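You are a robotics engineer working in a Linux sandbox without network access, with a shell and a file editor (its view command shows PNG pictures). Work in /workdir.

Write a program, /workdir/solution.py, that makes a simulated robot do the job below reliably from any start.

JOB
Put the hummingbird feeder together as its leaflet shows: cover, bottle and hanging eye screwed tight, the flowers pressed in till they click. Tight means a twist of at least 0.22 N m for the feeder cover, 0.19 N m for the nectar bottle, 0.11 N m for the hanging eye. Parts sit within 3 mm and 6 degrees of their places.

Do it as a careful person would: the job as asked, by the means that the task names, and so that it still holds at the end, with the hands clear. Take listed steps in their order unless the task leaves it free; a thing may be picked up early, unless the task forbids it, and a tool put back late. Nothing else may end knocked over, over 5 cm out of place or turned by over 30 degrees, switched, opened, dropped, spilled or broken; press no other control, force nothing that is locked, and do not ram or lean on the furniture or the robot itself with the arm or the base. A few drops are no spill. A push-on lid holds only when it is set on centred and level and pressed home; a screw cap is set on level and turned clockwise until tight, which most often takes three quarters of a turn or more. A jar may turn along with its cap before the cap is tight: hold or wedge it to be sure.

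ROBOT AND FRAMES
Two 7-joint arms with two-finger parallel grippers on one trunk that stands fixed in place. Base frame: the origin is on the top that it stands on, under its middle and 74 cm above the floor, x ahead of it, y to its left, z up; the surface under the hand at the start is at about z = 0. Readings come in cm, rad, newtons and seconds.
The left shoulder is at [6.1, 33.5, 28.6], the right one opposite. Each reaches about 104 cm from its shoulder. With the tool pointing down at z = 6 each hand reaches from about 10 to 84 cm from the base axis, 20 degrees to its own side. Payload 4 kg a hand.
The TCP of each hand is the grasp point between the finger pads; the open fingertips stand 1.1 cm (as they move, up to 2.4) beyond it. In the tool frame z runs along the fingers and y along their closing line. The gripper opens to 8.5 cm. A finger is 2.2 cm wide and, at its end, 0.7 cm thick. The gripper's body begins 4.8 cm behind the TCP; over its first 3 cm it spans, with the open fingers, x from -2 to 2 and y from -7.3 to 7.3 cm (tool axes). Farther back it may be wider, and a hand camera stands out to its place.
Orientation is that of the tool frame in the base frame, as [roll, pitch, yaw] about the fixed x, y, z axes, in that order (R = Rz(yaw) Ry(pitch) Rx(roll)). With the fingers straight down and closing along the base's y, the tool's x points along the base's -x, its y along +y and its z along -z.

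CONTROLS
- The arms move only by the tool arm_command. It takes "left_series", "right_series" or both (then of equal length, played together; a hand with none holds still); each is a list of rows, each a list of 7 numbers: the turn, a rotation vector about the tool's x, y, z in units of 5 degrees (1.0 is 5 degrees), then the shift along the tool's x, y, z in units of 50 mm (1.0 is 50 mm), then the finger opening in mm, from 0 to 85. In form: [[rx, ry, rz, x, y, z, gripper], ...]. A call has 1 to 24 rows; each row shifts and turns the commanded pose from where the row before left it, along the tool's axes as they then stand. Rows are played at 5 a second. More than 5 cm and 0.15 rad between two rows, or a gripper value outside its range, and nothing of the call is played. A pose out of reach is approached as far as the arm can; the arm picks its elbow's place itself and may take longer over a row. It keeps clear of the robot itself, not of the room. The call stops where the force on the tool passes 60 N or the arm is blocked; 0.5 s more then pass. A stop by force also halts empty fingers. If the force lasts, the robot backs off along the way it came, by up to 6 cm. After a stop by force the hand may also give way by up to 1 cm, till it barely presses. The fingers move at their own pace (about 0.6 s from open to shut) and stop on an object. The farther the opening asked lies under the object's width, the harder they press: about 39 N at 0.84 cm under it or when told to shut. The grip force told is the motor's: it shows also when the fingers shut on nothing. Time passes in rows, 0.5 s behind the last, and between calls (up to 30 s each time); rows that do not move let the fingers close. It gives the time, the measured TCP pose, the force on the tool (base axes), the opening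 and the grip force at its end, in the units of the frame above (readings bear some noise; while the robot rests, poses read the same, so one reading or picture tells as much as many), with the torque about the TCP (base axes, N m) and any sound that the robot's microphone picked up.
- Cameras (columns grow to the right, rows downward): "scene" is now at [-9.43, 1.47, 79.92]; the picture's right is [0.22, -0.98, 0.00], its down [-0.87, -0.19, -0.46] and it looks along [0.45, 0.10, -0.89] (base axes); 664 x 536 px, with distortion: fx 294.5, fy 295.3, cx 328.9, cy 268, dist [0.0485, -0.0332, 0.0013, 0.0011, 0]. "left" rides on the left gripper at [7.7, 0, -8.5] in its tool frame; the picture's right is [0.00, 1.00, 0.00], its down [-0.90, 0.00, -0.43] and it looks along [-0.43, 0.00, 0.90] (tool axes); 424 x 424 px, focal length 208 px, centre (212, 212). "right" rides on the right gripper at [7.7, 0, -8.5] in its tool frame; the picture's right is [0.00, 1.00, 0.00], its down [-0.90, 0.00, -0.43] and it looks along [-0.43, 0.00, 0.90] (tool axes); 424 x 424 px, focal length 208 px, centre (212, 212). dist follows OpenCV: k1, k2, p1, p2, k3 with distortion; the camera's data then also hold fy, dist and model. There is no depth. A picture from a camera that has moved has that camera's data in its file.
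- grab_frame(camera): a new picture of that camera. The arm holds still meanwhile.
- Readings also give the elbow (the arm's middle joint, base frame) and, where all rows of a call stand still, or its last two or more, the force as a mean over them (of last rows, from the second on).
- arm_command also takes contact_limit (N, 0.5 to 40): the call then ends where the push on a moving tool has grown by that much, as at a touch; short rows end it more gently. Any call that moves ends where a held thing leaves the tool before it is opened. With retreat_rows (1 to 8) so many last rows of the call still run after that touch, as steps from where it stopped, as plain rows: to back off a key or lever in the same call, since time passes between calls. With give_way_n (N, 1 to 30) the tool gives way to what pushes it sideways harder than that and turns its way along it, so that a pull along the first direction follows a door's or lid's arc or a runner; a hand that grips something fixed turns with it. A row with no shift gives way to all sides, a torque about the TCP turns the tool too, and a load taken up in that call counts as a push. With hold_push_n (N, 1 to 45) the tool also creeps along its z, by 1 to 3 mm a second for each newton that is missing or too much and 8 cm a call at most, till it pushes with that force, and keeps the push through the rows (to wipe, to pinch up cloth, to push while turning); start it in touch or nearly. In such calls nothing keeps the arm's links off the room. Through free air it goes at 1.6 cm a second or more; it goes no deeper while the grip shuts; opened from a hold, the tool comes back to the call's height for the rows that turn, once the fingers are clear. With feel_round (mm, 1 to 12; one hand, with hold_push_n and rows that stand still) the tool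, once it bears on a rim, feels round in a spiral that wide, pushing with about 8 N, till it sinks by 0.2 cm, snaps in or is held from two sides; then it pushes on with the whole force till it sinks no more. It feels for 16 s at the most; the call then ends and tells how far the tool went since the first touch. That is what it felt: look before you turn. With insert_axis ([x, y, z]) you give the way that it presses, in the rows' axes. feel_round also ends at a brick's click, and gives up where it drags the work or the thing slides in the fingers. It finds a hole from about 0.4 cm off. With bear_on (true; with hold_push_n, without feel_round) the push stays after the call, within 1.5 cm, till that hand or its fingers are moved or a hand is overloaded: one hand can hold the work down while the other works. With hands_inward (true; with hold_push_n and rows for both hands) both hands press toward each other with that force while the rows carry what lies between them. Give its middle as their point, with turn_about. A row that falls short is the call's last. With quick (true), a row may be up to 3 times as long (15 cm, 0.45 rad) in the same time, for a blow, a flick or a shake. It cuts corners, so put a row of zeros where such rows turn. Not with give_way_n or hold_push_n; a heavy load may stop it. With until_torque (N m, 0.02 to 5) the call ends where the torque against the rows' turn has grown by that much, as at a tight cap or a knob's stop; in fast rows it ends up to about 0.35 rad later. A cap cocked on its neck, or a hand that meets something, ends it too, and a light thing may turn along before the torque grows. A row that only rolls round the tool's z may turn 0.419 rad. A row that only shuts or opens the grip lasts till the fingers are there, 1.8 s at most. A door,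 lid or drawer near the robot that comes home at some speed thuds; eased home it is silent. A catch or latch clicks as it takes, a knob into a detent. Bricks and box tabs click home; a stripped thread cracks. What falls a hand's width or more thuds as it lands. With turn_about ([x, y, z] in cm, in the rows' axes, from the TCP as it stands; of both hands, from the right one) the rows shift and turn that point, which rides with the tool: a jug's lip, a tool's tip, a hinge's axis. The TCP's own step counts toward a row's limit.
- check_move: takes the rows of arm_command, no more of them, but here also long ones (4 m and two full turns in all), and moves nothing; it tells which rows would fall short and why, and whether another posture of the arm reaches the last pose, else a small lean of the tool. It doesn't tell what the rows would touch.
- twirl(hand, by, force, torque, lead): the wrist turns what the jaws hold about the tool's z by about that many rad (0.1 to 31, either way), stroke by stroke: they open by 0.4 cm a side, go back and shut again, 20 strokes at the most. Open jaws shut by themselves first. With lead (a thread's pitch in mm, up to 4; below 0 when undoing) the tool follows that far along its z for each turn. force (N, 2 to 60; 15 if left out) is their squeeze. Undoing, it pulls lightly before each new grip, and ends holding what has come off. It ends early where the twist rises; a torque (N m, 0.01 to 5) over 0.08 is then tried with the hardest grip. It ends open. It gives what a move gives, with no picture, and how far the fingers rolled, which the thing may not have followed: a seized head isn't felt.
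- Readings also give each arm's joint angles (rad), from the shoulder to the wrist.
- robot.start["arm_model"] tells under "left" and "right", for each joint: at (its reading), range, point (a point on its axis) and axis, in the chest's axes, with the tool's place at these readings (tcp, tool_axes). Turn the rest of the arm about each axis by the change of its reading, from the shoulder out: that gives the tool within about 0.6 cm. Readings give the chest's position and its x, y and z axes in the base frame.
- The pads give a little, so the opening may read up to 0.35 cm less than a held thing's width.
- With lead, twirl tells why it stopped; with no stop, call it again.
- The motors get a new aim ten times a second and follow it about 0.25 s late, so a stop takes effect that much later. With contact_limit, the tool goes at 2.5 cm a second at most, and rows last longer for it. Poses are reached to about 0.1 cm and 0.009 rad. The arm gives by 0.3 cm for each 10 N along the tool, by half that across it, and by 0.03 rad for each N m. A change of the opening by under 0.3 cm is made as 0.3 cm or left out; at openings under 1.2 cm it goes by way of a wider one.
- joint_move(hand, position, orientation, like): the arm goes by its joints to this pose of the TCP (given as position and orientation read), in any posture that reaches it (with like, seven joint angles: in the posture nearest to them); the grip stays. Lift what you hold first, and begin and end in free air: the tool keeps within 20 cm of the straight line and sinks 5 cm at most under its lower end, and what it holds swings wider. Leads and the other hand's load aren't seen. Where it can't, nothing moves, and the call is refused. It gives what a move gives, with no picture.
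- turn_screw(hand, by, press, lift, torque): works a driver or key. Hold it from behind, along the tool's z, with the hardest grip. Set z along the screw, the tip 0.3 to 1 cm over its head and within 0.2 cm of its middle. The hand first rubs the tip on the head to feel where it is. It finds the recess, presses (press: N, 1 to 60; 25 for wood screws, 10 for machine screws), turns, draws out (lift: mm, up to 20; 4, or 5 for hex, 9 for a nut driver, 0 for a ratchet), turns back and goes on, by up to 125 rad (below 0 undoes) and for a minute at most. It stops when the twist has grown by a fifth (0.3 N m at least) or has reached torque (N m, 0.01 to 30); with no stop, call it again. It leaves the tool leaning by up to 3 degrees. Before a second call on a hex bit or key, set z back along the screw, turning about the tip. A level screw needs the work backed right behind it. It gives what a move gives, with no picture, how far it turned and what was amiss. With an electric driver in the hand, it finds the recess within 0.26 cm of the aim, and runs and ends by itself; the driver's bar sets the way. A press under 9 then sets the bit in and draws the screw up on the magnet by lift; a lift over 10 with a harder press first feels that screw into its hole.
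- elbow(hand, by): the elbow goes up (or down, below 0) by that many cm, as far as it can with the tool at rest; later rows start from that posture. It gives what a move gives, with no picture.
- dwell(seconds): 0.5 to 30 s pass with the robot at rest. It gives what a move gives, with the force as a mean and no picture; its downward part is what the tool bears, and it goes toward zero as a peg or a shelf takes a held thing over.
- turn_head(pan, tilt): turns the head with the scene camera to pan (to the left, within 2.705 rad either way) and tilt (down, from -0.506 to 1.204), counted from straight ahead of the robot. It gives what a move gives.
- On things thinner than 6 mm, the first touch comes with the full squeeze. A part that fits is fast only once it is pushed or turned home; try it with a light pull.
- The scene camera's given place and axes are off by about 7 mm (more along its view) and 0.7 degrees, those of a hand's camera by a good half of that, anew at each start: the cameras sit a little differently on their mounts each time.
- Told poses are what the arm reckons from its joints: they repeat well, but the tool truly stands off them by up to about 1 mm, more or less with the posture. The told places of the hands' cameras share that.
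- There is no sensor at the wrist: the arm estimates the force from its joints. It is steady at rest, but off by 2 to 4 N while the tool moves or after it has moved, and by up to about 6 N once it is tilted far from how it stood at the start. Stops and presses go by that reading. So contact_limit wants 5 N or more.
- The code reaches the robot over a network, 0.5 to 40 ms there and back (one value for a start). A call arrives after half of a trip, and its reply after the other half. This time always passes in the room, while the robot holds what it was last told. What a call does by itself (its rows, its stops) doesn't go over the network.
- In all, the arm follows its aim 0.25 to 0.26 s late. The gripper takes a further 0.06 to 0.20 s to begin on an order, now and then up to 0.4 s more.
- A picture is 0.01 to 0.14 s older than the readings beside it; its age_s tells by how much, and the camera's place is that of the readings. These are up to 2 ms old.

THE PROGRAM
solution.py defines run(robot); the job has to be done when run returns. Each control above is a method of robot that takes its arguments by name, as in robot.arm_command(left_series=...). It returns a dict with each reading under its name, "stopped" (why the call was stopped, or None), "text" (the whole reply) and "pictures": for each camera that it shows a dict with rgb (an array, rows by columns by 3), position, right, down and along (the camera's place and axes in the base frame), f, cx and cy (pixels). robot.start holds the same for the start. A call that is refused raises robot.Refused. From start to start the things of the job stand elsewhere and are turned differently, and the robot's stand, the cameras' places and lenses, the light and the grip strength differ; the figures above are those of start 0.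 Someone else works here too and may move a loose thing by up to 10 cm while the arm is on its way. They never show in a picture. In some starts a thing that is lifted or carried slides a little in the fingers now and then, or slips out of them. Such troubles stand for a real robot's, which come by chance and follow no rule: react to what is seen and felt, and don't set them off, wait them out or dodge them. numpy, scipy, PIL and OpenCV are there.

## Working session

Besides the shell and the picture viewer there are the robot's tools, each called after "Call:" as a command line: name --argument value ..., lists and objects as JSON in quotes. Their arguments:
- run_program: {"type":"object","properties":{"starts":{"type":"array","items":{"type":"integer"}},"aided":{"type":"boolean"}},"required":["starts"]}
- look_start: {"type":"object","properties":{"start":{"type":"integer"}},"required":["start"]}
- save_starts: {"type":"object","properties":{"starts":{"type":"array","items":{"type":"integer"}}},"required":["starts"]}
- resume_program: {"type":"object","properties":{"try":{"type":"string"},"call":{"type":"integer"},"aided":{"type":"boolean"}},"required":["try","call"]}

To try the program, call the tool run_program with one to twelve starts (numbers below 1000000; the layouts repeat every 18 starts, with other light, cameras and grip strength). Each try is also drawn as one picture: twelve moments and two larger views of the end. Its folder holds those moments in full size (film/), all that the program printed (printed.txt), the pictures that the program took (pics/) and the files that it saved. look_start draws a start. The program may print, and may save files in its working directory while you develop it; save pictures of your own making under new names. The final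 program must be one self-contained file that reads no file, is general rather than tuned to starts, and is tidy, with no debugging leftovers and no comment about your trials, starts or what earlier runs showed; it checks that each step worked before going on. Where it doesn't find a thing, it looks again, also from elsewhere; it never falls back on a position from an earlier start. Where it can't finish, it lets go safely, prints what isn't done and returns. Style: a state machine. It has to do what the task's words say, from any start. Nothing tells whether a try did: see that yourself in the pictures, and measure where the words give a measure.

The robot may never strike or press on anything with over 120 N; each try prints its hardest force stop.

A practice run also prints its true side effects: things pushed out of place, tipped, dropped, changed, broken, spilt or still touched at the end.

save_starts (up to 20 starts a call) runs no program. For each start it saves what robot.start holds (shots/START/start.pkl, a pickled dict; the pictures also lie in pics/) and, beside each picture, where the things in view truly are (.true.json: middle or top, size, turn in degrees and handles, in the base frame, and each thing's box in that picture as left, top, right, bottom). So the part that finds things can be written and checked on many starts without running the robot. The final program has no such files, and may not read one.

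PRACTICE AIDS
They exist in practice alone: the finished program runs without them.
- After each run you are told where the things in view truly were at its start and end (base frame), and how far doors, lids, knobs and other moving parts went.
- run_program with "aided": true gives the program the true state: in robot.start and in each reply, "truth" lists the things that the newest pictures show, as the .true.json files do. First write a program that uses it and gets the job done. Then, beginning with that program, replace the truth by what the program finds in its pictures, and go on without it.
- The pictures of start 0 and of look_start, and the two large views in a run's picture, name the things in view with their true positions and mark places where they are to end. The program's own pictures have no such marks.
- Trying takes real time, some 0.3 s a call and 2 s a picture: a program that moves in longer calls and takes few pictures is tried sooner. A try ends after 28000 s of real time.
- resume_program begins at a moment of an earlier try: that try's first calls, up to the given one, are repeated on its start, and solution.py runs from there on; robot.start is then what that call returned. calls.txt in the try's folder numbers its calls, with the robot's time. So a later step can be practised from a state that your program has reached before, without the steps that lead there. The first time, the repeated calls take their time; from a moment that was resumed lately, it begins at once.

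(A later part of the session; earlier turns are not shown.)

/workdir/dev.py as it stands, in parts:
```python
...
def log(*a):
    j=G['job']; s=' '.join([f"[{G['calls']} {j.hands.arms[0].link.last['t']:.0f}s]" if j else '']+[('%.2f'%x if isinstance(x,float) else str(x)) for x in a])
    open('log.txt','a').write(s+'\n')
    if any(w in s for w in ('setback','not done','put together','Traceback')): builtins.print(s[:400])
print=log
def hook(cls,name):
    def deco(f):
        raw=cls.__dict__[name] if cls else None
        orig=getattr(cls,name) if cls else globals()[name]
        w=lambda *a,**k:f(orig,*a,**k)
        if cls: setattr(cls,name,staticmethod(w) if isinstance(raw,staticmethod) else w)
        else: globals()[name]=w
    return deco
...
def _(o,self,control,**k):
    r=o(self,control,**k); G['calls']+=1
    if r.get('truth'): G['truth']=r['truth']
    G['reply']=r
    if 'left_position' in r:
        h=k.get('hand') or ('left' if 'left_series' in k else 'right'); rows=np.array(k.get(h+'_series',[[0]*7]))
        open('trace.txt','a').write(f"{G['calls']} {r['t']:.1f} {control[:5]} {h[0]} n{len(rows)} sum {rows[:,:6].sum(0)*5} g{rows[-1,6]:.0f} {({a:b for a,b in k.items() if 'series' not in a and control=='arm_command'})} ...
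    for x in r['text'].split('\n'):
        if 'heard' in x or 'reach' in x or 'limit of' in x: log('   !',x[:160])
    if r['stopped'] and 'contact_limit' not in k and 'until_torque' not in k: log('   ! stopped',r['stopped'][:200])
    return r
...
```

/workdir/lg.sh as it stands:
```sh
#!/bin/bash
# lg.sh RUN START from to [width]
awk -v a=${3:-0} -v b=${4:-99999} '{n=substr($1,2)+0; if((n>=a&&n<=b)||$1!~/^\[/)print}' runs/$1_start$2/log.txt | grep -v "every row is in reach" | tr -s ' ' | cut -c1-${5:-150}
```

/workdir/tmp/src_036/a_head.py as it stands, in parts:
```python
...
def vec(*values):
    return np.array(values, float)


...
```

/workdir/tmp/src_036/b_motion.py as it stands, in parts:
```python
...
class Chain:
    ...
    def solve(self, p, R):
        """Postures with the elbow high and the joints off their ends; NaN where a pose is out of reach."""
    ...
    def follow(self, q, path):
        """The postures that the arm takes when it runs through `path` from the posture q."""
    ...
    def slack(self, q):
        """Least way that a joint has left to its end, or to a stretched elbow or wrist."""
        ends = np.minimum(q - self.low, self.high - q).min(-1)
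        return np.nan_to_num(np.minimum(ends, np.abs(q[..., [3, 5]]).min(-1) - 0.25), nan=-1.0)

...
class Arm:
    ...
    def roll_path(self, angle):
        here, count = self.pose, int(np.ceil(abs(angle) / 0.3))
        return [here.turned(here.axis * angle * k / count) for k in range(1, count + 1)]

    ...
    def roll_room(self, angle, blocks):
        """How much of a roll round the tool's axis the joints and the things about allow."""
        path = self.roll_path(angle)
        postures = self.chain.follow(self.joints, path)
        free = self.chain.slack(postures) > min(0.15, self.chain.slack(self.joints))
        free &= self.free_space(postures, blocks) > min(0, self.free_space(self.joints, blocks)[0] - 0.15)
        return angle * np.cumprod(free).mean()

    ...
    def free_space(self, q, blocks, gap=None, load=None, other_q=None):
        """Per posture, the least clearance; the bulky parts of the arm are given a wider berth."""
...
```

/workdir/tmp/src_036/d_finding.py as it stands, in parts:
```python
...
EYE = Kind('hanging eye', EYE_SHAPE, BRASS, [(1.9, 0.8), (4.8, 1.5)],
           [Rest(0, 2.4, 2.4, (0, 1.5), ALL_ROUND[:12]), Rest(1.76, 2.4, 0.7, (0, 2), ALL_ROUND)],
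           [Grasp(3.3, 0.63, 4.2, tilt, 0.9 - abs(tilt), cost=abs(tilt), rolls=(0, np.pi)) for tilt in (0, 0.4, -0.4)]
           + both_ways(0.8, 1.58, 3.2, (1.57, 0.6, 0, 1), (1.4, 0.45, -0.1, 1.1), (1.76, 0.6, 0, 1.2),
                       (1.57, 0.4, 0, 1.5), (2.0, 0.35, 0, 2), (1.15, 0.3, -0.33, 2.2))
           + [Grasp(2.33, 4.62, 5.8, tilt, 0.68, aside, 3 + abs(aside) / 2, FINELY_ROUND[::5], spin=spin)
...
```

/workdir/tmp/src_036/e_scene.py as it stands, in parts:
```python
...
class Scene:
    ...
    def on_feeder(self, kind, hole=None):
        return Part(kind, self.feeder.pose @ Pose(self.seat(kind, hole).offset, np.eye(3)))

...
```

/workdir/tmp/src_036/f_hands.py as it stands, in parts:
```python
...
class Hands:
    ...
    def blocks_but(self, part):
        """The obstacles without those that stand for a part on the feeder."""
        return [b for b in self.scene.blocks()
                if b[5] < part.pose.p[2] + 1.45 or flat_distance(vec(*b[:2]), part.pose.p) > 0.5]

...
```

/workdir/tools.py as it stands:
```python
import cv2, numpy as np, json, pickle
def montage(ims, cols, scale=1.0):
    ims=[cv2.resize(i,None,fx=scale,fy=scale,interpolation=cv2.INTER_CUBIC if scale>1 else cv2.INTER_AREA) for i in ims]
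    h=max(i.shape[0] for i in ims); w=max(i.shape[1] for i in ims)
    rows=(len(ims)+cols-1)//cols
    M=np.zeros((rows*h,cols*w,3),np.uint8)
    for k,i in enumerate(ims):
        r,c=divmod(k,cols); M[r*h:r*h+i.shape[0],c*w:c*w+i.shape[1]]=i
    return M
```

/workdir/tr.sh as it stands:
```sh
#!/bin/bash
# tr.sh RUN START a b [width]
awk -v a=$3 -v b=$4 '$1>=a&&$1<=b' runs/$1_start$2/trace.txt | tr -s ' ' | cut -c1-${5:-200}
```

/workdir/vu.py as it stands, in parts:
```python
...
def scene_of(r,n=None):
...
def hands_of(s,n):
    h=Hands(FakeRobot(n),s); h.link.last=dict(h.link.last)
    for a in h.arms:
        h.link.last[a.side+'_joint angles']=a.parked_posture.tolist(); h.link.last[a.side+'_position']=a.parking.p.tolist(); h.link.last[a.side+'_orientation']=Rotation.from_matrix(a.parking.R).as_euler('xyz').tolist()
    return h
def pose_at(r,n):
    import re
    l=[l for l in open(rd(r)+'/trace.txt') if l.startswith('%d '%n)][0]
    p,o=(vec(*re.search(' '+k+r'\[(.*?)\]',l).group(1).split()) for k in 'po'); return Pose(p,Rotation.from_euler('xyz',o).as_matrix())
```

```bash
cd /workdir && ./tr.sh 036 72 496 560 190 | grep -v "n1 sum \[ *-\?0\. *-\?0\. *-\?0\." | head -50; cat vu.py | head -70; sed -n '120,200p' dev.py
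```

```text
496 779.9 arm_c r n2 sum [ 0. 0. 0. 0.01 -0.01 -4.4 ] g42 {} p[31.57 23.42 29.83] o[-3.14 -0. 1.69] F[-1.7 -0.2 -1. ] T[ 0.08 -0.2 0.15] gap 4.2 
497 782.7 arm_c r n10 sum [-0.27 0.05 72.53 -2.56 -2.21 -2.79] g42 {} p[28.14 22.04 32.6 ] o[ 3.14 -0. 0.42] F[0.6 1.1 0.9] T[-0.09 0.06 0.03] gap 4.2 
500 784.8 arm_c r n3 sum [0. 0. 0. 3.55 0.07 4.19] g42 {} p[31.45 23.44 28.55] o[ 3.14 -0. 0.42] F[-2. 0.3 0.7] T[-0.13 -0.33 0.09] gap 4.2 
502 787.8 arm_c r n10 sum [ 0.25 0.02 -72.07 -0.01 -0.03 0.27] g42 {} p[31.47 23.44 28.2 ] o[3.14 0.01 1.68] F[-1.8 -0.2 -2. ] T[-0.16 -0.38 0.08] gap 4.2 
503 789.7 arm_c r n7 sum [ 0.04 0.28 0.18 0.03 -0.05 2.72] g42 {'contact_limit': 8} p[31.32 23.43 25.46] o[-3.14 -0. 1.68] F[-3. -0.8 0.6] T[ 0.03 -0.59 0.16] gap 4.2 
504 790.4 arm_c r n1 sum [-0.2 -0.18 -0.05 0.01 0.1 -0.02] g42 {} p[31.48 23.38 25.51] o[-3.14 -0. 1.68] F[-2.3 -0.9 0.3] T[ 0. -0.45 0.16] gap 4.2 
505 791.2 arm_c r n1 sum [-0.2 -0.18 -0.05 0.08 -0.06 0.03] g42 {} p[31.44 23.49 25.49] o[-3.14 0. 1.68] F[-2.6 -0.6 1.7] T[ 0.04 -0.46 0.13] gap 4.2 
506 792.6 arm_c r n1 sum [-0.02 0.12 -0.04 -0.02 -0.02 0.01] g42 {} p[31.43 23.47 25.35] o[3.13 0. 1.68] F[-2. 1.8 1.3] T[-0.24 -0.37 0.1 ] gap 4.2 
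507 793.4 arm_c r n1 sum [ 0.19 0.05 -0.02 -0.01 -0.01 -0.06] g42 {} p[31.42 23.48 25.4 ] o[3.13 0. 1.68] F[-2.2 1.7 1.2] T[-0.22 -0.4 0.1 ] gap 4.2 
508 794.1 arm_c r n1 sum [ 0.25 -0. -0.03 -0.01 -0. -0.04] g42 {} p[31.36 23.45 25.53] o[-3.14 -0.01 1.68] F[-2.9 -0.2 0.1] T[ 0.07 -0.47 0.1 ] gap 4.2 
509 795.0 arm_c r n1 sum [-0.1 -0.15 -0.02 -0. 0.03 0.03] g42 {} p[31.41 23.46 25.48] o[3.14 0. 1.68] F[-2. -0.5 1.1] T[ 0.09 -0.36 0.06] gap 4.2 
511 797.4 arm_c r n1 sum [ 0.03 0.23 0.06 -0.03 0.02 0.01] g0 {} p[31.43 23.41 25.48] o[-3.14 -0. 1.68] F[-2.2 1.4 1.7] T[-0.15 -0.39 0.09] gap 0.64 
512 799.7 arm_c r n5 sum [ 0. 0. 51.39 0. 0. 0. ] g0 {'hold_push_n': np.float64(8.0), 'until_torque': 0.45} p[31.48 23.45 25.45] o[-3.14 -0. 0.78] F[-2. -1.2 6.9] T[-0.01 -0.01 0.12] gap 0.6
516 803.7 arm_c r n2 sum [ 0. 0. 0. 0.01 -0.02 -4.4 ] g42 {} p[31.41 23.43 29.51] o[-3.14 -0. 0.78] F[-2.8 1.3 0.6] T[-0.21 -0.34 0.11] gap 4.2 
517 805.4 arm_c r n3 sum [-0.34 -0.1 20.56 -3.36 -0.84 -3.1 ] g42 {} p[28.24 21.99 32.57] o[3.14 0. 0.42] F[-0.8 0.2 1.9] T[ 0.01 -0.09 0.06] gap 4.2 
520 806.8 arm_c r n3 sum [ 0. 0. 0. 3.49 -0.04 4.16] g42 {} p[31.4 23.41 28.47] o[3.14 0. 0.42] F[ 0.8 1.4 -0.3] T[-0.18 0.12 0.15] gap 4.2 
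522 808.4 arm_c r n3 sum [ 0.5 -0.34 -21.54 0.1 0.02 0.14] g42 {} p[31.52 23.51 28.33] o[-3.14 0.01 0.8 ] F[-1. 1. 0.7] T[-0.17 -0.22 0.17] gap 4.2 
523 810.5 arm_c r n8 sum [ 0.08 -0.02 0.17 -0.06 0.02 2.8 ] g42 {'contact_limit': 8} p[31.42 23.49 25.43] o[-3.14 0.01 0.8 ] F[-0.8 0.4 -2.3] T[-0.18 -0.05 0.19] gap 4.2 
524 811.2 arm_c r n1 sum [ 0.19 0.09 0. 0. 0.06 -0.1 ] g42 {} p[31.45 23.41 25.59] o[-3.13 0.01 0.8 ] F[-0.7 0. 0. ] T[-0.1 0.01 0.15] gap 4.2 
525 812.0 arm_c r n1 sum [-0.38 -0.14 0. 0.04 -0.01 0.06] g42 {} p[31.54 23.44 25.5 ] o[-3.14 0.01 0.8 ] F[-1.4 0.7 -0.3] T[-0.21 -0.06 0.2 ] gap 4.2 
526 812.7 arm_c r n1 sum [ 0.14 0.02 0. -0.03 -0.04 -0.02] g42 {} p[31.38 23.49 25.51] o[-3.14 0.01 0.8 ] F[-0.6 0.8 -0.6] T[-0.18 0. 0.21] gap 4.2 
527 813.5 arm_c r n1 sum [ 0.04 0.02 0. 0.02 0.05 -0.01] g42 {} p[31.44 23.38 25.5 ] o[-3.14 0.01 0.8 ] F[-2.1 1. -0.7] T[-0.26 -0.23 0.21] gap 4.2 
528 814.2 arm_c r n1 sum [ 0.04 0.02 0. 0.04 -0.01 -0.01] g42 {} p[31.51 23.45 25.53] o[-3.14 0.01 0.8 ] F[-3.2 1.1 -1.6] T[-0.31 -0.36 0.14] gap 4.2 
529 814.9 arm_c r n1 sum [ 0.04 0.02 0. -0.01 -0.01 0. ] g42 {} p[31.5 23.44 25.55] o[-3.14 0.01 0.8 ] F[-3. 1. -1.6] T[-0.31 -0.34 0.15] gap 4.2 
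531 817.3 arm_c r n1 sum [-0.61 0.29 0.11 -0.1 -0.01 0.01] g0 {} p[31.45 23.45 25.54] o[-3.14 0. 0.79] F[-0.4 2.5 0.2] T[-0.28 -0.07 0.12] gap 0.64 
534 820.2 arm_c r n2 sum [ 0. 0. 0. 0. 0. -4.4] g42 {} p[31.41 23.42 29.93] o[3.14 0. 0.79] F[-0.3 1.4 -1.3] T[-0.18 -0.08 0.26] gap 4.2 
535 821.5 arm_c r n3 sum [ 0.11 -0.03 21.22 -3.35 -0.78 -2.68] g42 {} p[28.33 21.97 32.69] o[ 3.14 -0. 0.42] F[-1.5 2.1 0.9] T[-0.29 -0.29 0.04] gap 4.2 
538 822.8 arm_c r n3 sum [ 0. 0. 0. 3.43 -0. 4.29] g42 {} p[31.36 23.37 28.3 ] o[3.14 0. 0.43] F[-2.3 -0.4 -0.2] T[ 0.07 -0.53 0.15] gap 4.2 
540 824.4 arm_c r n3 sum [ 0.73 -0.43 -20.34 0.16 0. 0. ] g42 {} p[31.56 23.39 28.35] o[-3.12 0.01 0.78] F[-1.7 0.6 0.2] T[-0.08 -0.19 0.07] gap 4.2 
541 825.1 arm_c r n1 sum [-0.41 0.03 -0.17 -0. -0.09 0.05] g42 {} p[31.46 23.47 28.25] o[-3.13 0.01 0.78] F[-1.7 -0.3 -0.8] T[ 0. -0.22 0.17] gap 4.2 
542 827.1 arm_c r n7 sum [-0.01 0.15 -0.29 0.01 0.04 2.75] g42 {'contact_limit': 8} p[31.47 23.43 25.55] o[-3.13 0. 0.79] F[-0.9 -2.8 -0.4] T[ 0.36 -0.07 0.14] gap 4.2 
543 828.0 arm_c r n1 sum [ 0.17 -0.25 0.23 0.01 -0.03 0.05] g42 {} p[31.44 23.44 25.48] o[-3.13 0.01 0.78] F[-1.4 -0.5 -0.7] T[ 0.05 -0.23 0.07] gap 4.2 
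545 829.8 arm_c r n1 sum [-0.49 0.4 -0.06 -0.09 0.01 0. ] g0 {} p[31.43 23.45 25.5 ] o[-3.14 0. 0.78] F[-0.2 0.9 -0.6] T[-0.1 -0.18 0.1 ] gap 0.64 
548 832.5 arm_c r n2 sum [ 0. 0. 0. 0. -0.02 -4.4 ] g42 {} p[31.45 23.34 29.87] o[-3.14 0. 0.78] F[-3.5 0. -0.3] T[-0.05 -0.5 0.08] gap 4.2 
549 833.8 arm_c r n3 sum [-0.34 0.05 20.62 -3.34 -0.91 -2.73] g42 {} p[28.2 22.08 32.62] o[-3.14 -0.01 0.42] F[-0.5 2.4 2. ] T[-0.3 -0.14 0.12] gap 4.2 
552 835.3 arm_c r n3 sum [0. 0. 0. 3.48 0.09 4.24] g42 {} p[31.43 23.41 28.41] o[3.14 0. 0.42] F[-0.3 1.4 -0.1] T[-0.3 -0.05 0.15] gap 4.2 
554 836.8 arm_c r n3 sum [ 0.67 -0.38 -21.7 0.05 -0.03 0.04] g42 {} p[31.49 23.46 28.35] o[-3.13 0. 0.8 ] F[-1.9 0.9 -0.4] T[-0.14 -0.27 0.14] gap 4.2 
555 838.9 arm_c r n7 sum [-0.08 -0.09 0.01 -0.02 -0.03 2.78] g42 {'contact_limit': 8} p[31.45 23.44 25.53] o[-3.13 0.01 0.8 ] F[-2.1 -0.6 1.1] T[ 0. -0.24 0.16] gap 4.2 
556 839.6 arm_c r n1 sum [ 0.04 -0.04 -0.1 0.01 -0.04 -0.04] g42 {} p[31.45 23.47 25.58] o[-3.13 0. 0.8 ] F[-2.1 -0.8 0.9] T[ 0.03 -0.23 0.16] gap 4.2 
558 841.5 arm_c r n1 sum [-0.38 0.23 -0.16 -0.06 0.01 -0.01] g0 {} p[31.43 23.48 25.57] o[-3.14 0. 0.81] F[-0.3 0.7 0.7] T[-0.12 -0.29 0.13] gap 0.64 
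# offline tools for dev-build runs
import glob,pickle,time,sys,os
exec(''.join(open(f).read() for f in sorted(glob.glob('src/?_*.py'))))
from tools import montage
np.set_printoptions(precision=2,suppress=True,linewidth=200)
def rd(r): return 'runs/'+r if os.path.isdir('runs/'+r) else sorted(glob.glob('runs/%s*'%r))[-1]
def final_cam(r,side,cache={}):
    if (r,side) not in cache:
        m,c,_=pickle.load(open(sorted(glob.glob(rd(r)+'/state????.pkl'))[-1],'rb'))['arms'][side=='right']; cam=cache[r,side]=Camera(); cam.mount=Pose(*m); cam.cast=c; cam.calibrated=True
    return cache[r,side]
def lv(r,n,cams={}):
    d=pickle.load(open('%s/v%04d.pkl'%(rd(r),n),'rb')); d['rgb']=cv2.imdecode(d['png'],1)
    cam=final_cam(r,d['side'])
    v=View(d,cam,Pose(*d['tool']),d['gap']); v.truth=d['truth']; v.name=str(n); v.raw=d['rgb']; v.gap=d['gap']; v.side=d['side']; return v
def nums(r,a=0,b=99999): return [n for n in (int(f[-8:-4]) for f in sorted(glob.glob(rd(r)+'/v????.pkl'))) if a<=n<=b]
def lvs(r,a,b): return [lv(r,n) for n in nums(r,a,b)]
KINDS={k.name:k for k in (RING,COVER,FLOWER,BOTTLE,MOAT,EYE)}
import textwrap
_s=open('src/d_finding.py').read(); SUR=textwrap.dedent(_s[_s.index('        self.surroundings = '):_s.index('    def support(')])
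def scene_of(r,n=None):
    fs=sorted(glob.glob(rd(r)+'/state????.pkl')); f=[f for f in fs if n is None or int(f[-8:-4])<=n][-1]; d=pickle.load(open(f,'rb'))
    s=Scene(); t=s.table=Table.__new__(Table); t.__dict__.update(d['table']); t.board=Pose(*d['board']); t.leaflet=Pose(*d['leaflet'])
    t.holder=Part(HOLDER,t.board.moved(vec(11.5,-30,0))); t.sleeves=[Part(SLEEVE,t.board.moved(vec(-7.05,12.5+5*k,0))) for k in range(5)]
    x,y=t.board.p[:2]; t.area=(0,y-46),(x+32,y+46); t.deck=None
    exec(SUR,dict(globals(),self=t,x=x,y=y))
    s.mounted={KINDS[k]:h for k,h in d['mounted'].items()}; s.flowers=d['flowers']; s.tight={KINDS[k] for k in d.get('tight',[])}
    if 'tight' not in d: s.tight={k for k,h in s.mounted.items() if JOINTS[k].turns and h==JOINTS[k].home}; s.mounted={k:0 for k in s.mounted}; s.flowers={h:True for h in s.flowers}
    pass; s.feeder=Part(BASIN,Pose(*d['feeder'])); s.feeder.kind=s.feeder_kind()
    s.loose=[Part(KINDS[n],Pose(*p),sc) for n,p,sc in d['loose']]; return s
def tr(v,name): return [t for t in v.truth or [] if name in t['name']]
def draw(v,things=(),centre=None,half=212,scale=1,others=(),reach=2):
    u,w=v.project(centre) if centre is not None else (212,212); u0,w0=u-half,w-half
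    im=cv2.warpAffine(v.raw[:,:,::-1],np.array([[scale,0,-u0*scale],[0,scale,-w0*scale]],float),(int(2*half*scale),)*2,flags=cv2.INTER_CUBIC)
    im=(255*(im/255.)**.8).astype(np.uint8)
    for th in things:
        P,N,C=v.contour([th,*others])
        if not len(P): continue
        o,c=v.edges(P,N,C,reach)
        for a,oo,cc in zip((v.project(P)-[u0,w0])*scale,o,c):
            cv2.circle(im,(int(a[0]*8),int(a[1]*8)),5,(255,255,0) if cc>.5 and abs(oo)<1.1 else (255,0,255),-1,cv2.LINE_AA,3)
    im=im[::-1,::-1].copy(); cv2.putText(im,v.name,(4,14),0,.45,(255,255,255),1); return im
def save(ims,cols,name='tmp/a.png',scale=1.0): cv2.imwrite(name,montage(ims,cols,scale))
class FakeRobot:
    Refused=KeyError
    def __init__(s,n): s.start=pickle.load(open('shots/%d/start.pkl'%(n%18),'rb'))
def hands_of(s,n):
    h=Hands(FakeRobot(n),s); h.link.last=dict(h.link.last)
    for a in h.arms:
        h.link.last[a.side+'_joint angles']=a.parked_posture.tolist(); h.link.last[a.side+'_position']=a.parking.p.tolist(); h.link.last[a.side+'_orientation']=Rotation.from_matrix(a.parking.R).as_euler('xyz').tolist()
    return h
def pose_at(r,n):
    import re
    l=[l for l in open(rd(r)+'/trace.txt') if l.startswith('%d '%n)][0]
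    p,o=(vec(*re.search(' '+k+r'\[(.*?)\]',l).group(1).split()) for k in 'po'); return Pose(p,Rotation.from_euler('xyz',o).as_matrix())
    G['calls']=d['calls']
def run(robot):
    if 'left_position' not in robot.start or 'arm_model' not in robot.start: robot.start=dict(RESUME['start'],**dict(robot.dwell(seconds=.5)))
    job=G['job']=Job(robot)
    if RESUME:
        restore(job,RESUME); first=job.handlers[State.SURVEY]
        def once(): job.handlers[State.SURVEY]=first; return job.next_step()
        job.handlers[State.SURVEY]=once
    job.MOST_SETBACKS=MOST
    try: job.run()
    except Exception: log(traceback.format_exc()[-900:])
    log('cpu',time.process_time())
```

```bash
cd /workdir && ls runs/036_start72 | grep -v "^v0\|^state" ; sed -n '512,514p' runs/036_start72/calls.txt | cut -c1-300; cat > u32.py <<'E'
from vu import *
r='036_start72'; s=scene_of(r,600); h=hands_of(s,72); a=h.arms[1]
p=pose_at(r,531); q=a.chain.solve(p.p[None],p.R[None])[0]; print(q)
L=h.link.last; L['right_joint angles']=q.tolist(); L['right_position']=p.p.tolist(); L['right_orientation']=Rotation.from_matrix(p.R).as_euler('xyz').tolist(); L['right_finger_gap']=.63; a.opening=0
blocks=h.blocks_but(s.on_feeder(EYE))
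for ang in (6.5,-6.5):
    path=a.roll_path(ang); Q=a.chain.follow(q,path); print(ang,a.roll_room(ang,blocks))
    print(np.c_[Q,a.chain.slack(Q),a.free_space(Q,blocks)][:14])
E
python3 u32.py
```

```text
calls.txt
film
film.png
log.txt
pics
printed.txt
solution.py
trace.txt
512 799.7 s arm_command
513 800.5 s arm_command
514 802.0 s arm_command
[ 1.14  0.81  0.    0.8  -0.    1.54 -0.35]
6.5 2.659090909090909
[[  1.17   0.81   0.06   0.8   -0.04   1.54  -0.63   0.51   1.63]
 [  1.19   0.81   0.12   0.8   -0.09   1.54  -0.9    0.51   1.63]
 [  1.21   0.81   0.18   0.8   -0.13   1.54  -1.18   0.5    1.63]
 [  1.23   0.81   0.23   0.8   -0.17   1.54  -1.45   0.5    1.63]
 [  1.25   0.81   0.29   0.8   -0.21   1.55  -1.73   0.5    1.63]
 [  1.27   0.82   0.35   0.81  -0.25   1.55  -2.     0.49   1.63]
 [  1.29   0.82   0.41   0.81  -0.3    1.56  -2.28   0.49   1.63]
 [  1.31   0.82   0.46   0.81  -0.34   1.56  -2.56   0.48   1.63]
 [  1.33   0.83   0.52   0.81  -0.38   1.57  -2.83   0.22   1.63]
 [   nan    nan    nan    nan    nan    nan    nan  -1.   -11.26]
 [   nan    nan    nan    nan    nan    nan    nan  -1.   -11.26]
 [   nan    nan    nan    nan    nan    nan    nan  -1.   -11.26]
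 [   nan    nan    nan    nan    nan    nan    nan  -1.   -11.26]
 [   nan    nan    nan    nan    nan    nan    nan  -1.   -11.26]]
-6.5 -3.25
[[  1.12   0.81  -0.06   0.79   0.04   1.54  -0.08   0.51   1.63]
 [  1.1    0.82  -0.12   0.79   0.08   1.54   0.2    0.51   1.63]
 [  1.08   0.82  -0.17   0.79   0.13   1.54   0.47   0.5    1.63]
 [  1.06   0.82  -0.23   0.79   0.17   1.54   0.75   0.5    1.63]
 [  1.04   0.83  -0.29   0.79   0.21   1.55   1.02   0.5    1.63]
 [  1.02   0.84  -0.35   0.79   0.25   1.55   1.3    0.49   1.63]
 [  1.01   0.84  -0.4    0.78   0.3    1.56   1.57   0.49   1.63]
 [  0.99   0.85  -0.46   0.78   0.34   1.56   1.85   0.48   1.63]
 [  0.97   0.86  -0.52   0.78   0.38   1.57   2.12   0.47   1.63]
 [  0.95   0.87  -0.57   0.78   0.42   1.58   2.4    0.47   1.63]
 [  0.94   0.88  -0.62   0.78   0.47   1.59   2.68   0.38   1.63]
 [  0.92   0.89  -0.68   0.78   0.51   1.59   2.96   0.1    1.63]
 [   nan    nan    nan    nan    nan    nan    nan  -1.   -11.26]
 [   nan    nan    nan    nan    nan    nan    nan  -1.   -11.26]]
```

```bash
cd /workdir && python3 - <<'E'
s=open('dev.py').read()
s=s.replace("""gap {r[h+'_finger_gap']} {r['stopped'] or ''}\\n")""","""gap {r[h+'_finger_gap']} {r['stopped'] or ''} Q{vec(*r[h+'_joint angles'])}\\n")""")
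s=s.replace("KINDS={k.name","""@hook(Arm,'roll_room')
def _(o,self,angle,blocks):
    r=o(self,angle,blocks)
    if abs(r)<min(abs(angle),3.1)-.1 and abs(r)<1.5:
        Q=self.chain.follow(self.joints,self.roll_path(angle)); k=int(round(r/angle*len(Q))); log('   room',float(r),'of',float(angle),'q',self.joints,'slack',self.chain.slack(Q)[max(k-1,0):k+1],'free',self.free_space(Q,blocks)[max(k-1,0):k+1],'other',self.other.joints)
    return r
KINDS={k.name""",1)
open('dev.py','w').write(s)
E
ls runs/036_start72/state* | tail -5; python3 build.py dev 1 036_start72/state0496; cat build.py
```

```text
runs/036_start72/state0401.pkl
runs/036_start72/state0434.pkl
runs/036_start72/state0456.pkl
runs/036_start72/state0619.pkl
runs/036_start72/state0710.pkl
import sys,glob,pickle,base64
# build.py final | dev [most] [run/stateNNNN]
src=''.join(open(f).read() for f in sorted(glob.glob('src/?_*.py')))
if sys.argv[1]=='dev':
    src+=open('dev.py').read()+'MOST=%s\n'%(sys.argv[2] if len(sys.argv)>2 else 7)
    if len(sys.argv)>3:
        d=pickle.load(open(f'runs/{sys.argv[3]}.pkl','rb')); st=pickle.load(open('shots/%d/start.pkl'%(int(sys.argv[3].split('/')[0].split('start')[1])%18),'rb'))
        d['start']={k:st[k] for k in ('arm_model','chest position','chest axes')}
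        src+='import base64\nRESUME=pickle.loads(base64.b64decode(%r))\n'%base64.b64encode(pickle.dumps(d))
    else: src+='RESUME=None\n'
open('solution.py','w').write(src)Traceback (most recent call last):
  File "/workdir/build.py", line 7, in <module>
    d=pickle.load(open(f'runs/{sys.argv[3]}.pkl','rb')); st=pickle.load(open('shots/%d/start.pkl'%(int(sys.argv[3].split('/')[0].split('start')[1])%18),'rb'))
                  ~~~~^^^^^^^^^^^^^^^^^^^^^^^^^^^^^^^^
FileNotFoundError: [Errno 2] No such file or directory: 'runs/036_start72/state0496.pkl'
```

```bash
cd /workdir && ./lg.sh 036 72 450 500 200 | head -40; python3 build.py dev 1 036_start72/state0456
```

```text
[450 728s] held eye [31.52 15.42 29.18] lean 0 ERR [ 0.02 -0.18 0.18] t1 ch [ 0.01 0.02 -0.01] 0.1d TRUE [1.64 0.05 1.89]
[450 728s] seen feeder [31.45 23.45 2.61] lean 0 ERR [ 0.05 -0.05 0.01] t0 moved 0.10 score 0.72
[452 730s] held eye [31.41 23.57 25.45] lean 0 ERR [ 0.11 -0.13 0.15] t1 ch [-0.02 0.01 -0.05] 0.2d TRUE [ 1.64 -0.04 1.85]
[452 730s] seen feeder [31.45 23.45 2.61] lean 0 ERR [ 0.05 -0.05 0.01] t0 moved 0.01 score 0.72
[454 733s] lowered [0.17] at [ 0.01 -0.13 0.17] tool z [-0.49 0.86 -0.15]
[456 735s] step: screw the hanging eye tight
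[459 740s] plan right hanging eye tilt 0.00 h 3.30 cost 0.21 tool z [-0. -0. -1.] to
[459 740s] seen feeder [31.29 23.6 2.6 ] lean 0 ERR [-0.01 0.1 -0. ] t0 moved 0.21 score 0.67
[461 742s] seen feeder [31.33 23.54 2.59] lean 1 ERR [ 0.03 0.04 -0.01] t0 moved 0.11 score 0.66
[461 742s] on feeder eye [31.34 23.34 23.32] lean 1 ERR [-0.06 -0.16 0.12] t0 share 0.60
[471 751s] gap 0.64
[473 756s] push 8.00 rows 9 d [ 0. 0.11 -0.12] F [-3.6 0.5 10.1] Tz 0.10 
[480 764s] plan right hanging eye tilt 0.00 h 3.30 cost 0.16 tool z [ 0. 0.01 -1. ] to
[480 764s] seen feeder [31.47 23.41 2.61] lean 0 ERR [0.07 0.01 0.01] t0 moved 0.15 score 0.66
[482 765s] seen feeder [31.48 23.44 2.6 ] lean 0 ERR [ 0.08 0.04 -0. ] t0 moved 0.03 score 0.68
[482 765s] on feeder eye [31.43 23.46 22.99] lean 0 ERR [ 0.03 0.06 -0.21] t0 share 0.70
[492 776s] gap 0.64
[499 783s] plan right hanging eye tilt 0.00 h 3.30 cost 0.15 tool z [ 0. 0. -1.] to
[499 783s] seen feeder [31.4 23.46 2.61] lean 0 ERR [0. 0.06 0.01] t0 moved 0.06 score 0.67
```

Call:
resume_program --try "036_start72" --call 456 --aided true

```text
start 72: the program ran to its end; ended at 891 s after 136 calls; force stops 0; side effects: none; picture: runs/037_start72/film.png
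truly, at the start (base frame, cm): perch ring middle [42.5, 44.5, 1.4], turned -90.0 degrees; ant moat middle [47.3, -1.5, 2.0], turned 89.0 degrees; feeder cover middle [16.9, -7.0, 2.4], turned 166.0 degrees; feeding flower middle [22.2, 33.2, 2.1], turned -132.0 degrees; feeding flower middle [18.4, 26.5, 1.2], turned 133.0 degrees; feeding flower middle [25.8, 7.5, 2.1], turned -103.0 degrees; feeding flower middle [22.7, 38.8, 2.1], turned 60.0 degrees; nectar bottle middle [47.4, -9.0, 9.3], turned -90.0 degrees; hanging eye middle [33.9, 2.9, 1.6], turned 44.0 degrees; teal board middle [35.9, 21.0, 1.3], turned -90.0 degrees; nectar basin middle [31.4, 23.5, 2.6], turned -90.0 degrees; hummingbird feeder leaflet middle [63.3, 21.0, 13.3], turned -90.0 degrees; orange t-shirt middle [41.9, 68.2, 3.8], its own corners (two of the hem, then the upper outer ends) [[40.4, 66.2, 0.5], [41.2, 71.3, 0.6], [38.4, 76.6, 0.5], [47.0, 63.6, 0.5]], the middle of its top edge [41.5, 70.8, 7.4], 18% lying open; folded teal t-shirt middle [44.0, -26.3, 3.1], turned -89.0 degrees; folded blue t-shirt middle [43.8, -26.0, 1.0], turned -91.0 degrees; wooden tray middle [24.0, -23.0, 1.6], turned -90.0 degrees
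truly, at the end (base frame, cm): perch ring middle [31.4, 23.5, 2.0], turned -113.0 degrees; ant moat middle [31.3, 23.4, 19.1], turned 91.0 degrees; feeder cover middle [31.3, 23.4, 5.0], turned -173.0 degrees; feeding flower middle [34.3, 20.3, 4.7], turned -120.0 degrees; feeding flower middle [30.8, 27.7, 4.7], turned 139.0 degrees; feeding flower middle [27.1, 24.3, 4.7], turned -95.0 degrees; feeding flower middle [29.2, 19.7, 4.7], turned -60.0 degrees; feeding flower middle [35.2, 25.2, 4.7], turned -9.0 degrees; nectar bottle middle [31.3, 23.4, 13.1], turned 103.0 degrees; hanging eye middle [31.3, 23.4, 23.2], turned 65.0 degrees; dryer ball middle [24.7, 64.5, 3.2], turned -90.0 degrees; orange t-shirt middle [41.9, 68.2, 3.8], its own corners (two of the hem, then the upper outer ends) [[40.4, 66.2, 0.5], [41.2, 71.3, 0.6], [38.4, 76.6, 0.5], [47.0, 63.6, 0.5]], the middle of its top edge [41.5, 70.8, 7.4], 18% lying open; wash basket middle [36.9, 69.0, 2.8], turned -90.0 degrees
[586 876s] setback: no room to turn the hanging eye
[592 891s] not done: screw the hanging eye tight
```

```bash
cd /workdir && ./lg.sh 037 72 450 600 260 | grep -v "seen\|on feeder" | head -40
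```

```text
[456 735s] step: look the table over
[456 735s] step: screw the hanging eye tight
[459 740s] plan right hanging eye tilt 0.00 h 3.30 cost 0.21 tool z [-0. -0. -1.] to
[465 747s] gap 0.64
[467 752s] push 8.00 rows 8 d [ 0. 0.19 -0.12] F [-2.4 1.9 8.8] Tz 0.11 
[468 752s] room 0.90 of 4.79 q [ 1.38 0.84 0.64 0.82 -0.46 1.58 1.08] slack [0.43 0.41] free [ 0.13 -0.32] other [-0.65 -0.02 0.34 1.83 0. 1.32 -2.46]
[474 759s] plan right hanging eye tilt 0.00 h 3.30 cost 0.16 tool z [ 0. 0.01 -1. ] to
[484 770s] gap 0.64
[485 772s] room 0.90 of 6.58 q [ 1.38 0.85 0.65 0.8 -0.47 1.61 1.08] slack [0.4 0.39] free [ 0.2 -0.23] other [-0.65 -0.02 0.34 1.83 0. 1.32 -2.46]
[491 779s] plan right hanging eye tilt 0.00 h 3.30 cost 0.16 tool z [ 0. 0.01 -1. ] to
[498 789s] gap 0.64
[499 789s] room 1.20 of 6.58 q [ 1.36 0.84 0.6 0.82 -0.43 1.58 1.05] slack [0.42 0.41] free [ 0.02 -0.42] other [-0.65 -0.02 0.34 1.83 0. 1.32 -2.46]
[500 792s] push 8.00 rows 5 d [ 0.03 -0.01 -0.02] F [-1.4 0.7 7.7] Tz 0.20 
[501 792s] room 0.30 of 5.69 q [ 1.4 0.85 0.73 0.83 -0.52 1.59 0.2 ] slack [0.43 0.42] free [ 0.32 -0.15] other [-0.65 -0.02 0.34 1.83 0. 1.32 -2.46]
[507 797s] plan right hanging eye tilt 0.00 h 3.30 cost 0.13 tool z [ 0. 0. -1.] to
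[515 806s] gap 0.64
[516 807s] room 0.60 of 6.58 q [ 1.39 0.87 0.72 0.79 -0.53 1.63 0.17] slack [0.39 0.38] free [ 0.38 -0.02] other [-0.65 -0.02 0.34 1.83 0. 1.32 -2.46]
[522 812s] plan right hanging eye tilt 0.00 h 3.30 cost 0.13 tool z [-0. 0. -1.] to
[533 823s] gap 0.64
[534 824s] room 0.60 of 6.58 q [ 1.39 0.86 0.7 0.81 -0.51 1.6 0.2 ] slack [0.42 0.4 ] free [ 0.22 -0.21] other [-0.65 -0.02 0.34 1.83 0. 1.32 -2.46]
[540 829s] plan right hanging eye tilt 0.00 h 3.30 cost 0.13 tool z [ 0. 0. -1.] to
[552 841s] gap 0.64
[553 843s] room 0.60 of 6.58 q [ 1.39 0.85 0.69 0.81 -0.5 1.61 0.2 ] slack [0.41 0.4 ] free [ 0.3 -0.14] other [-0.65 -0.02 0.34 1.83 0. 1.32 -2.46]
[559 848s] plan right hanging eye tilt 0.00 h 3.30 cost 0.13 tool z [ 0. 0. -1.] to
[567 857s] gap 0.64
[568 859s] room 0.60 of 6.58 q [ 1.39 0.86 0.71 0.81 -0.52 1.61 0.23] slack [0.41 0.39] free [ 0.32 -0.1 ] other [-0.65 -0.02 0.34 1.83 0. 1.32 -2.46]
[574 864s] plan right hanging eye tilt 0.00 h 3.30 cost 0.13 tool z [ 0. 0. -1.] to
[585 875s] gap 0.64
[586 876s] setback: no room to turn the hanging eye
[592 891s] not done: screw the hanging eye tight
[592 891s] cpu 9.19
```

```bash
cd /workdir && grep -h "  !" runs/036_*/log.txt | grep -v "every row is in reach\|heard: snap" | cut -c1-220 | sort | uniq -c | sort -rn | head -30; for d in runs/036_*; do echo $d $(grep -c "plan.*hanging eye tilt 0.00 h 3.30" $d/log.txt) $(grep -c "plan.*bottle tilt 0.00 h 12.65" $d/log.txt) $(grep -c "plan.*cover" $d/log.txt) jm $(grep -c "joint" $d/trace.txt) noway $(grep -c noway $d/log.txt) cannot $(grep -c "cannot play" $d/log.txt); done
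```

```text
      1 [92 195s]    ! stopped stopped in row 3 (right hand): the held thing left the tool; the commanded pose is now the measured one
      1 [278 510s]    ! right hand out of reach, approached as far as the arm can: row 2 (row 2: the arm would meet the robot's body; short by 0.1 cm and 0.14 rad)
      1 [277 509s]    ! right hand would fall short: row 1, 2 (row 1: the arm would meet the robot's body; short by 6.6 cm and 0.0 rad; no clear posture reaches the last pose from here
      1 [226 388s]    ! stopped stopped in row 10 (right hand): it sank and bears again, or is held from two sides; the commanded pose is now the measured one
      1 [211 380s]    ! stopped stopped in row 2 (right hand): the held thing left the tool; the commanded pose is now the measured one
      1 [211 380s]    ! heard: thud
      1 [209 377s]    ! right hand out of reach, approached as far as the arm can: row 1 (row 1: the arm would meet the robot's body; short by 0.4 cm and 0.14 rad)
      1 [208 376s]    ! right hand out of reach, approached as far as the arm can: row 6 (row 6: the arm would meet the robot's body; short by 2.2 cm and 0.0 rad)
runs/036_start72 9 2 2 jm 9 noway 0 cannot 0
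runs/036_start73 1 1 3 jm 17 noway 2 cannot 0
runs/036_start74 1 1 2 jm 10 noway 0 cannot 0
runs/036_start75 5 3 2 jm 21 noway 6 cannot 1
runs/036_start76 6 2 2 jm 17 noway 0 cannot 0
runs/036_start78 2 2 2 jm 23 noway 0 cannot 0
runs/036_start79 2 1 2 jm 18 noway 0 cannot 0
runs/036_start81 2 2 2 jm 14 noway 0 cannot 0
runs/036_start84 6 2 2 jm 34 noway 0 cannot 0
runs/036_start85 2 2 2 jm 25 noway 0 cannot 0
runs/036_start86 2 2 2 jm 24 noway 0 cannot 0
runs/036_start87 2 2 2 jm 9 noway 0 cannot 0
```

```bash
cd /workdir && ./lg.sh 036 75 195 290 260 | grep -v "stock" | head -60; ./tr.sh 036 75 205 216 330
```

```text
[196 362s] plan right flower tilt 0.00 h 1.98 cost 0.60 tool z [-0. 0. -1.] to feeder
[196 362s] seen flower [12.32 10.79 1.2 ] lean 0 ERR [ 0.02 -0.01 0. ] t0 moved 0.07 score 0.72
[198 364s] seen flower [12.34 10.81 1.2 ] lean 0 ERR [0.04 0.01 0. ] t0 moved 0.03 score 0.71
[205 370s] gap 2.32
[207 372s] held flower [12.38 10.72 6.2 ] lean 0 ERR [0.08 0.02 0. ] t0 ch [ 0.01 -0.02 0. ] 0.0d TRUE [0.06 0.05 2.75]
[208 376s] ! right hand out of reach, approached as far as the arm can: row 6 (row 6: the arm would meet the robot's body; short by 2.2 cm and 0.0 rad)
[209 377s] ! right hand out of reach, approached as far as the arm can: row 1 (row 1: the arm would meet the robot's body; short by 0.4 cm and 0.14 rad)
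[210 379s] setback: the right arm did not arrive: None
[210 379s] step: recover
[211 380s] ! heard: thud
[211 380s] ! stopped stopped in row 2 (right hand): the held thing left the tool; the commanded pose is now the measured one
[213 382s] step: look the table over
[237 433s] seen feeder [26.45 8.63 2.58] lean 0 ERR [ 0.05 0.03 -0.02] t0 moved 0.03 score 0.70
[237 433s] on feeder bottle [26.59 8.73 13.79] lean 1 ERR [-14.91 28.03 9.99] t90 share 0.02
[237 433s] read ['perch ring', 'feeder cover'] {2: True}
[237 433s] step: press the flowers in
[237 433s] seen flower [ 6.52 20.56 1.2 ] lean 0 ERR [ 0.12 -0.04 0. ] t0 moved 0.00 score 0.46
[244 469s] plan right flower tilt 0.30 h 1.98 cost 0.93 tool z [-0.28 0.08 -0.96] to feeder
[244 469s] seen flower [ 6.49 20.56 1.2 ] lean 0 ERR [ 0.09 -0.04 0. ] t0 moved 0.04 score 0.68
[246 471s] seen flower [ 6.47 20.59 1.2 ] lean 0 ERR [ 0.07 -0.01 0. ] t0 moved 0.03 score 0.71
[255 480s] gap 2.39
[257 482s] held flower [ 6.48 20.67 6.06] lean 0 ERR [ 0.08 -0.03 -0.04] t0 ch [0.01 0.04 0. ] 0.0d TRUE [-0.73 0.04 2.76]
[262 490s] held flower [30.55 9.77 9.54] lean 0 ERR [-0.05 -0.03 -0.06] t0 ch [ 0.03 -0.05 0.01] 0.0d TRUE [-0.83 0.02 2.7 ]
[262 490s] seen feeder [26.4 8.62 2.6 ] lean 0 ERR [-0. 0.02 0. ] t0 moved 0.06 score 0.69
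[264 492s] held flower [30.52 9.85 7.46] lean 0 ERR [ 0.02 -0.05 -0.04] t0 ch [-0.03 0.03 -0.01] 0.2d TRUE [-0.79 0.06 2.73]
[264 492s] seen feeder [26.4 8.63 2.61] lean 0 ERR [0. 0.03 0.01] t0 moved 0.02 score 0.71
[272 501s] ! heard: snap
[272 501s] push 16 rows 10 d [-0.01 0. -0.16] F [-3.2 -6.3 15. ] Tz 0.17 
[273 502s] pressed [0.11] at [ 0.04 0.05 -0.05] tool z [-0.3 -0.01 -0.95]
[275 504s] step: press the flowers in
[275 504s] seen flower [17.43 39.57 2.09] lean 0 ERR [ 0.03 -0.03 -0.01] t0 moved 0.00 score 0.50
[277 509s] ! right hand would fall short: row 1, 2 (row 1: the arm would meet the robot's body; short by 6.6 cm and 0.0 rad; no clear posture reaches the last pose from here
[277 509s] cannot play right [17.44 39.54 8.98] [-0.05 0.29 -0.96]
[278 510s] ! right hand out of reach, approached as far as the arm can: row 2 (row 2: the arm would meet the robot's body; short by 0.1 cm and 0.14 rad)
[278 510s] setback: the right arm did not arrive: None
[278 510s] step: recover
[280 512s] step: look the table over
205 370.2 arm_c r n1 sum [0. 0. 0. 0. 0. 0.] g0 {} p[12.37 10.79 3.94] o[-3.13 -0. -2.02] F[-0.6 -0.2 1.4] T[ 0.02 -0.1 0.02] gap 2.32 
206 371.5 arm_c r n4 sum [ 0. 0. 0. 0.02 -0.03 -5. ] g0 {} p[12.36 10.75 8.95] o[-3.13 -0. -2.02] F[-1.7 -0.6 -1.1] T[ 0.1 -0.22 0.05] gap 2.32 
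208 376.4 arm_c r n24 sum [ -0.56 0.6 130.45 -20.88 5. -6.88] g0 {} p[14.26 24.45 12.47] o[-3.14 0. -2.02] F[-0.1 -1.3 0.6] T[ 0.23 -0.03 0.1 ] gap 2.32 
209 377.1 arm_c r n24 sum [ -0.43 0.29 184.16 5.84 3.16 -1.12] g0 {} p[14.27 24.44 12.5 ] o[-3.14 0. -2.02] F[ 0. -1.2 0.8] T[ 0.22 -0.03 0.1 ] gap 2.32 
210 378.8 arm_c r n6 sum [-0.02 -0.01 15.35 8.29 3.47 1.91] g0 {} p[ 6.45 20.54 10.6 ] o[-3.14 0. -2.28] F[ 0.2 -0.4 0.2] T[0.11 0.09 0.03] gap 2.32 
211 379.8 arm_c r n2 sum [ 0. 0. 0. -0.01 -0.02 -3. ] g0 {} p[ 6.44 20.63 13.62] o[-3.14 0. -2.28] F[-2.5 0.6 0.1] T[-0.11 -0.44 0. ] gap 0.0 stopped in row 2 (right hand): the held thing left the tool; the commanded pose is now the measured one
212 380.7 arm_c r n1 sum [0. 0. 0. 0. 0. 0.] g12 {} p[ 6.45 20.63 13.61] o[-3.14 0. -2.28] F[-2.7 0.9 0. ] T[-0.15 -0.47 -0.01] gap 1.21 
213 382.0 arm_c r n4 sum [ 0. 0. 0. 0. 0. -4.5] g12 {} p[ 6.45 20.63 18.12] o[-3.14 0. -2.29] F[ 0.1 -1.1 -1.2] T[0.29 0.06 0.04] gap 1.21 
214 385.7 arm_c r n15 sum [ -0.12 0.26 83.46 -26.82 -35.78 -4.78] g85 {} p[39.08 -7.92 22.94] o[3.14 0. 2.54] F[-2.3 -0.5 0.2] T[ 0.08 -0.33 0.03] gap 8.48 
216 387.1 arm_c r n4 sum [ 0.16 22.92 0.23 6.53 -4.61 0.87] g85 {} p[30.94 -7.95 23.04] o[-3.14 -0.4 2.54] F[ 0.5 0.1 -0.2] T[0.06 0.05 0.18] gap 8.48 
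```

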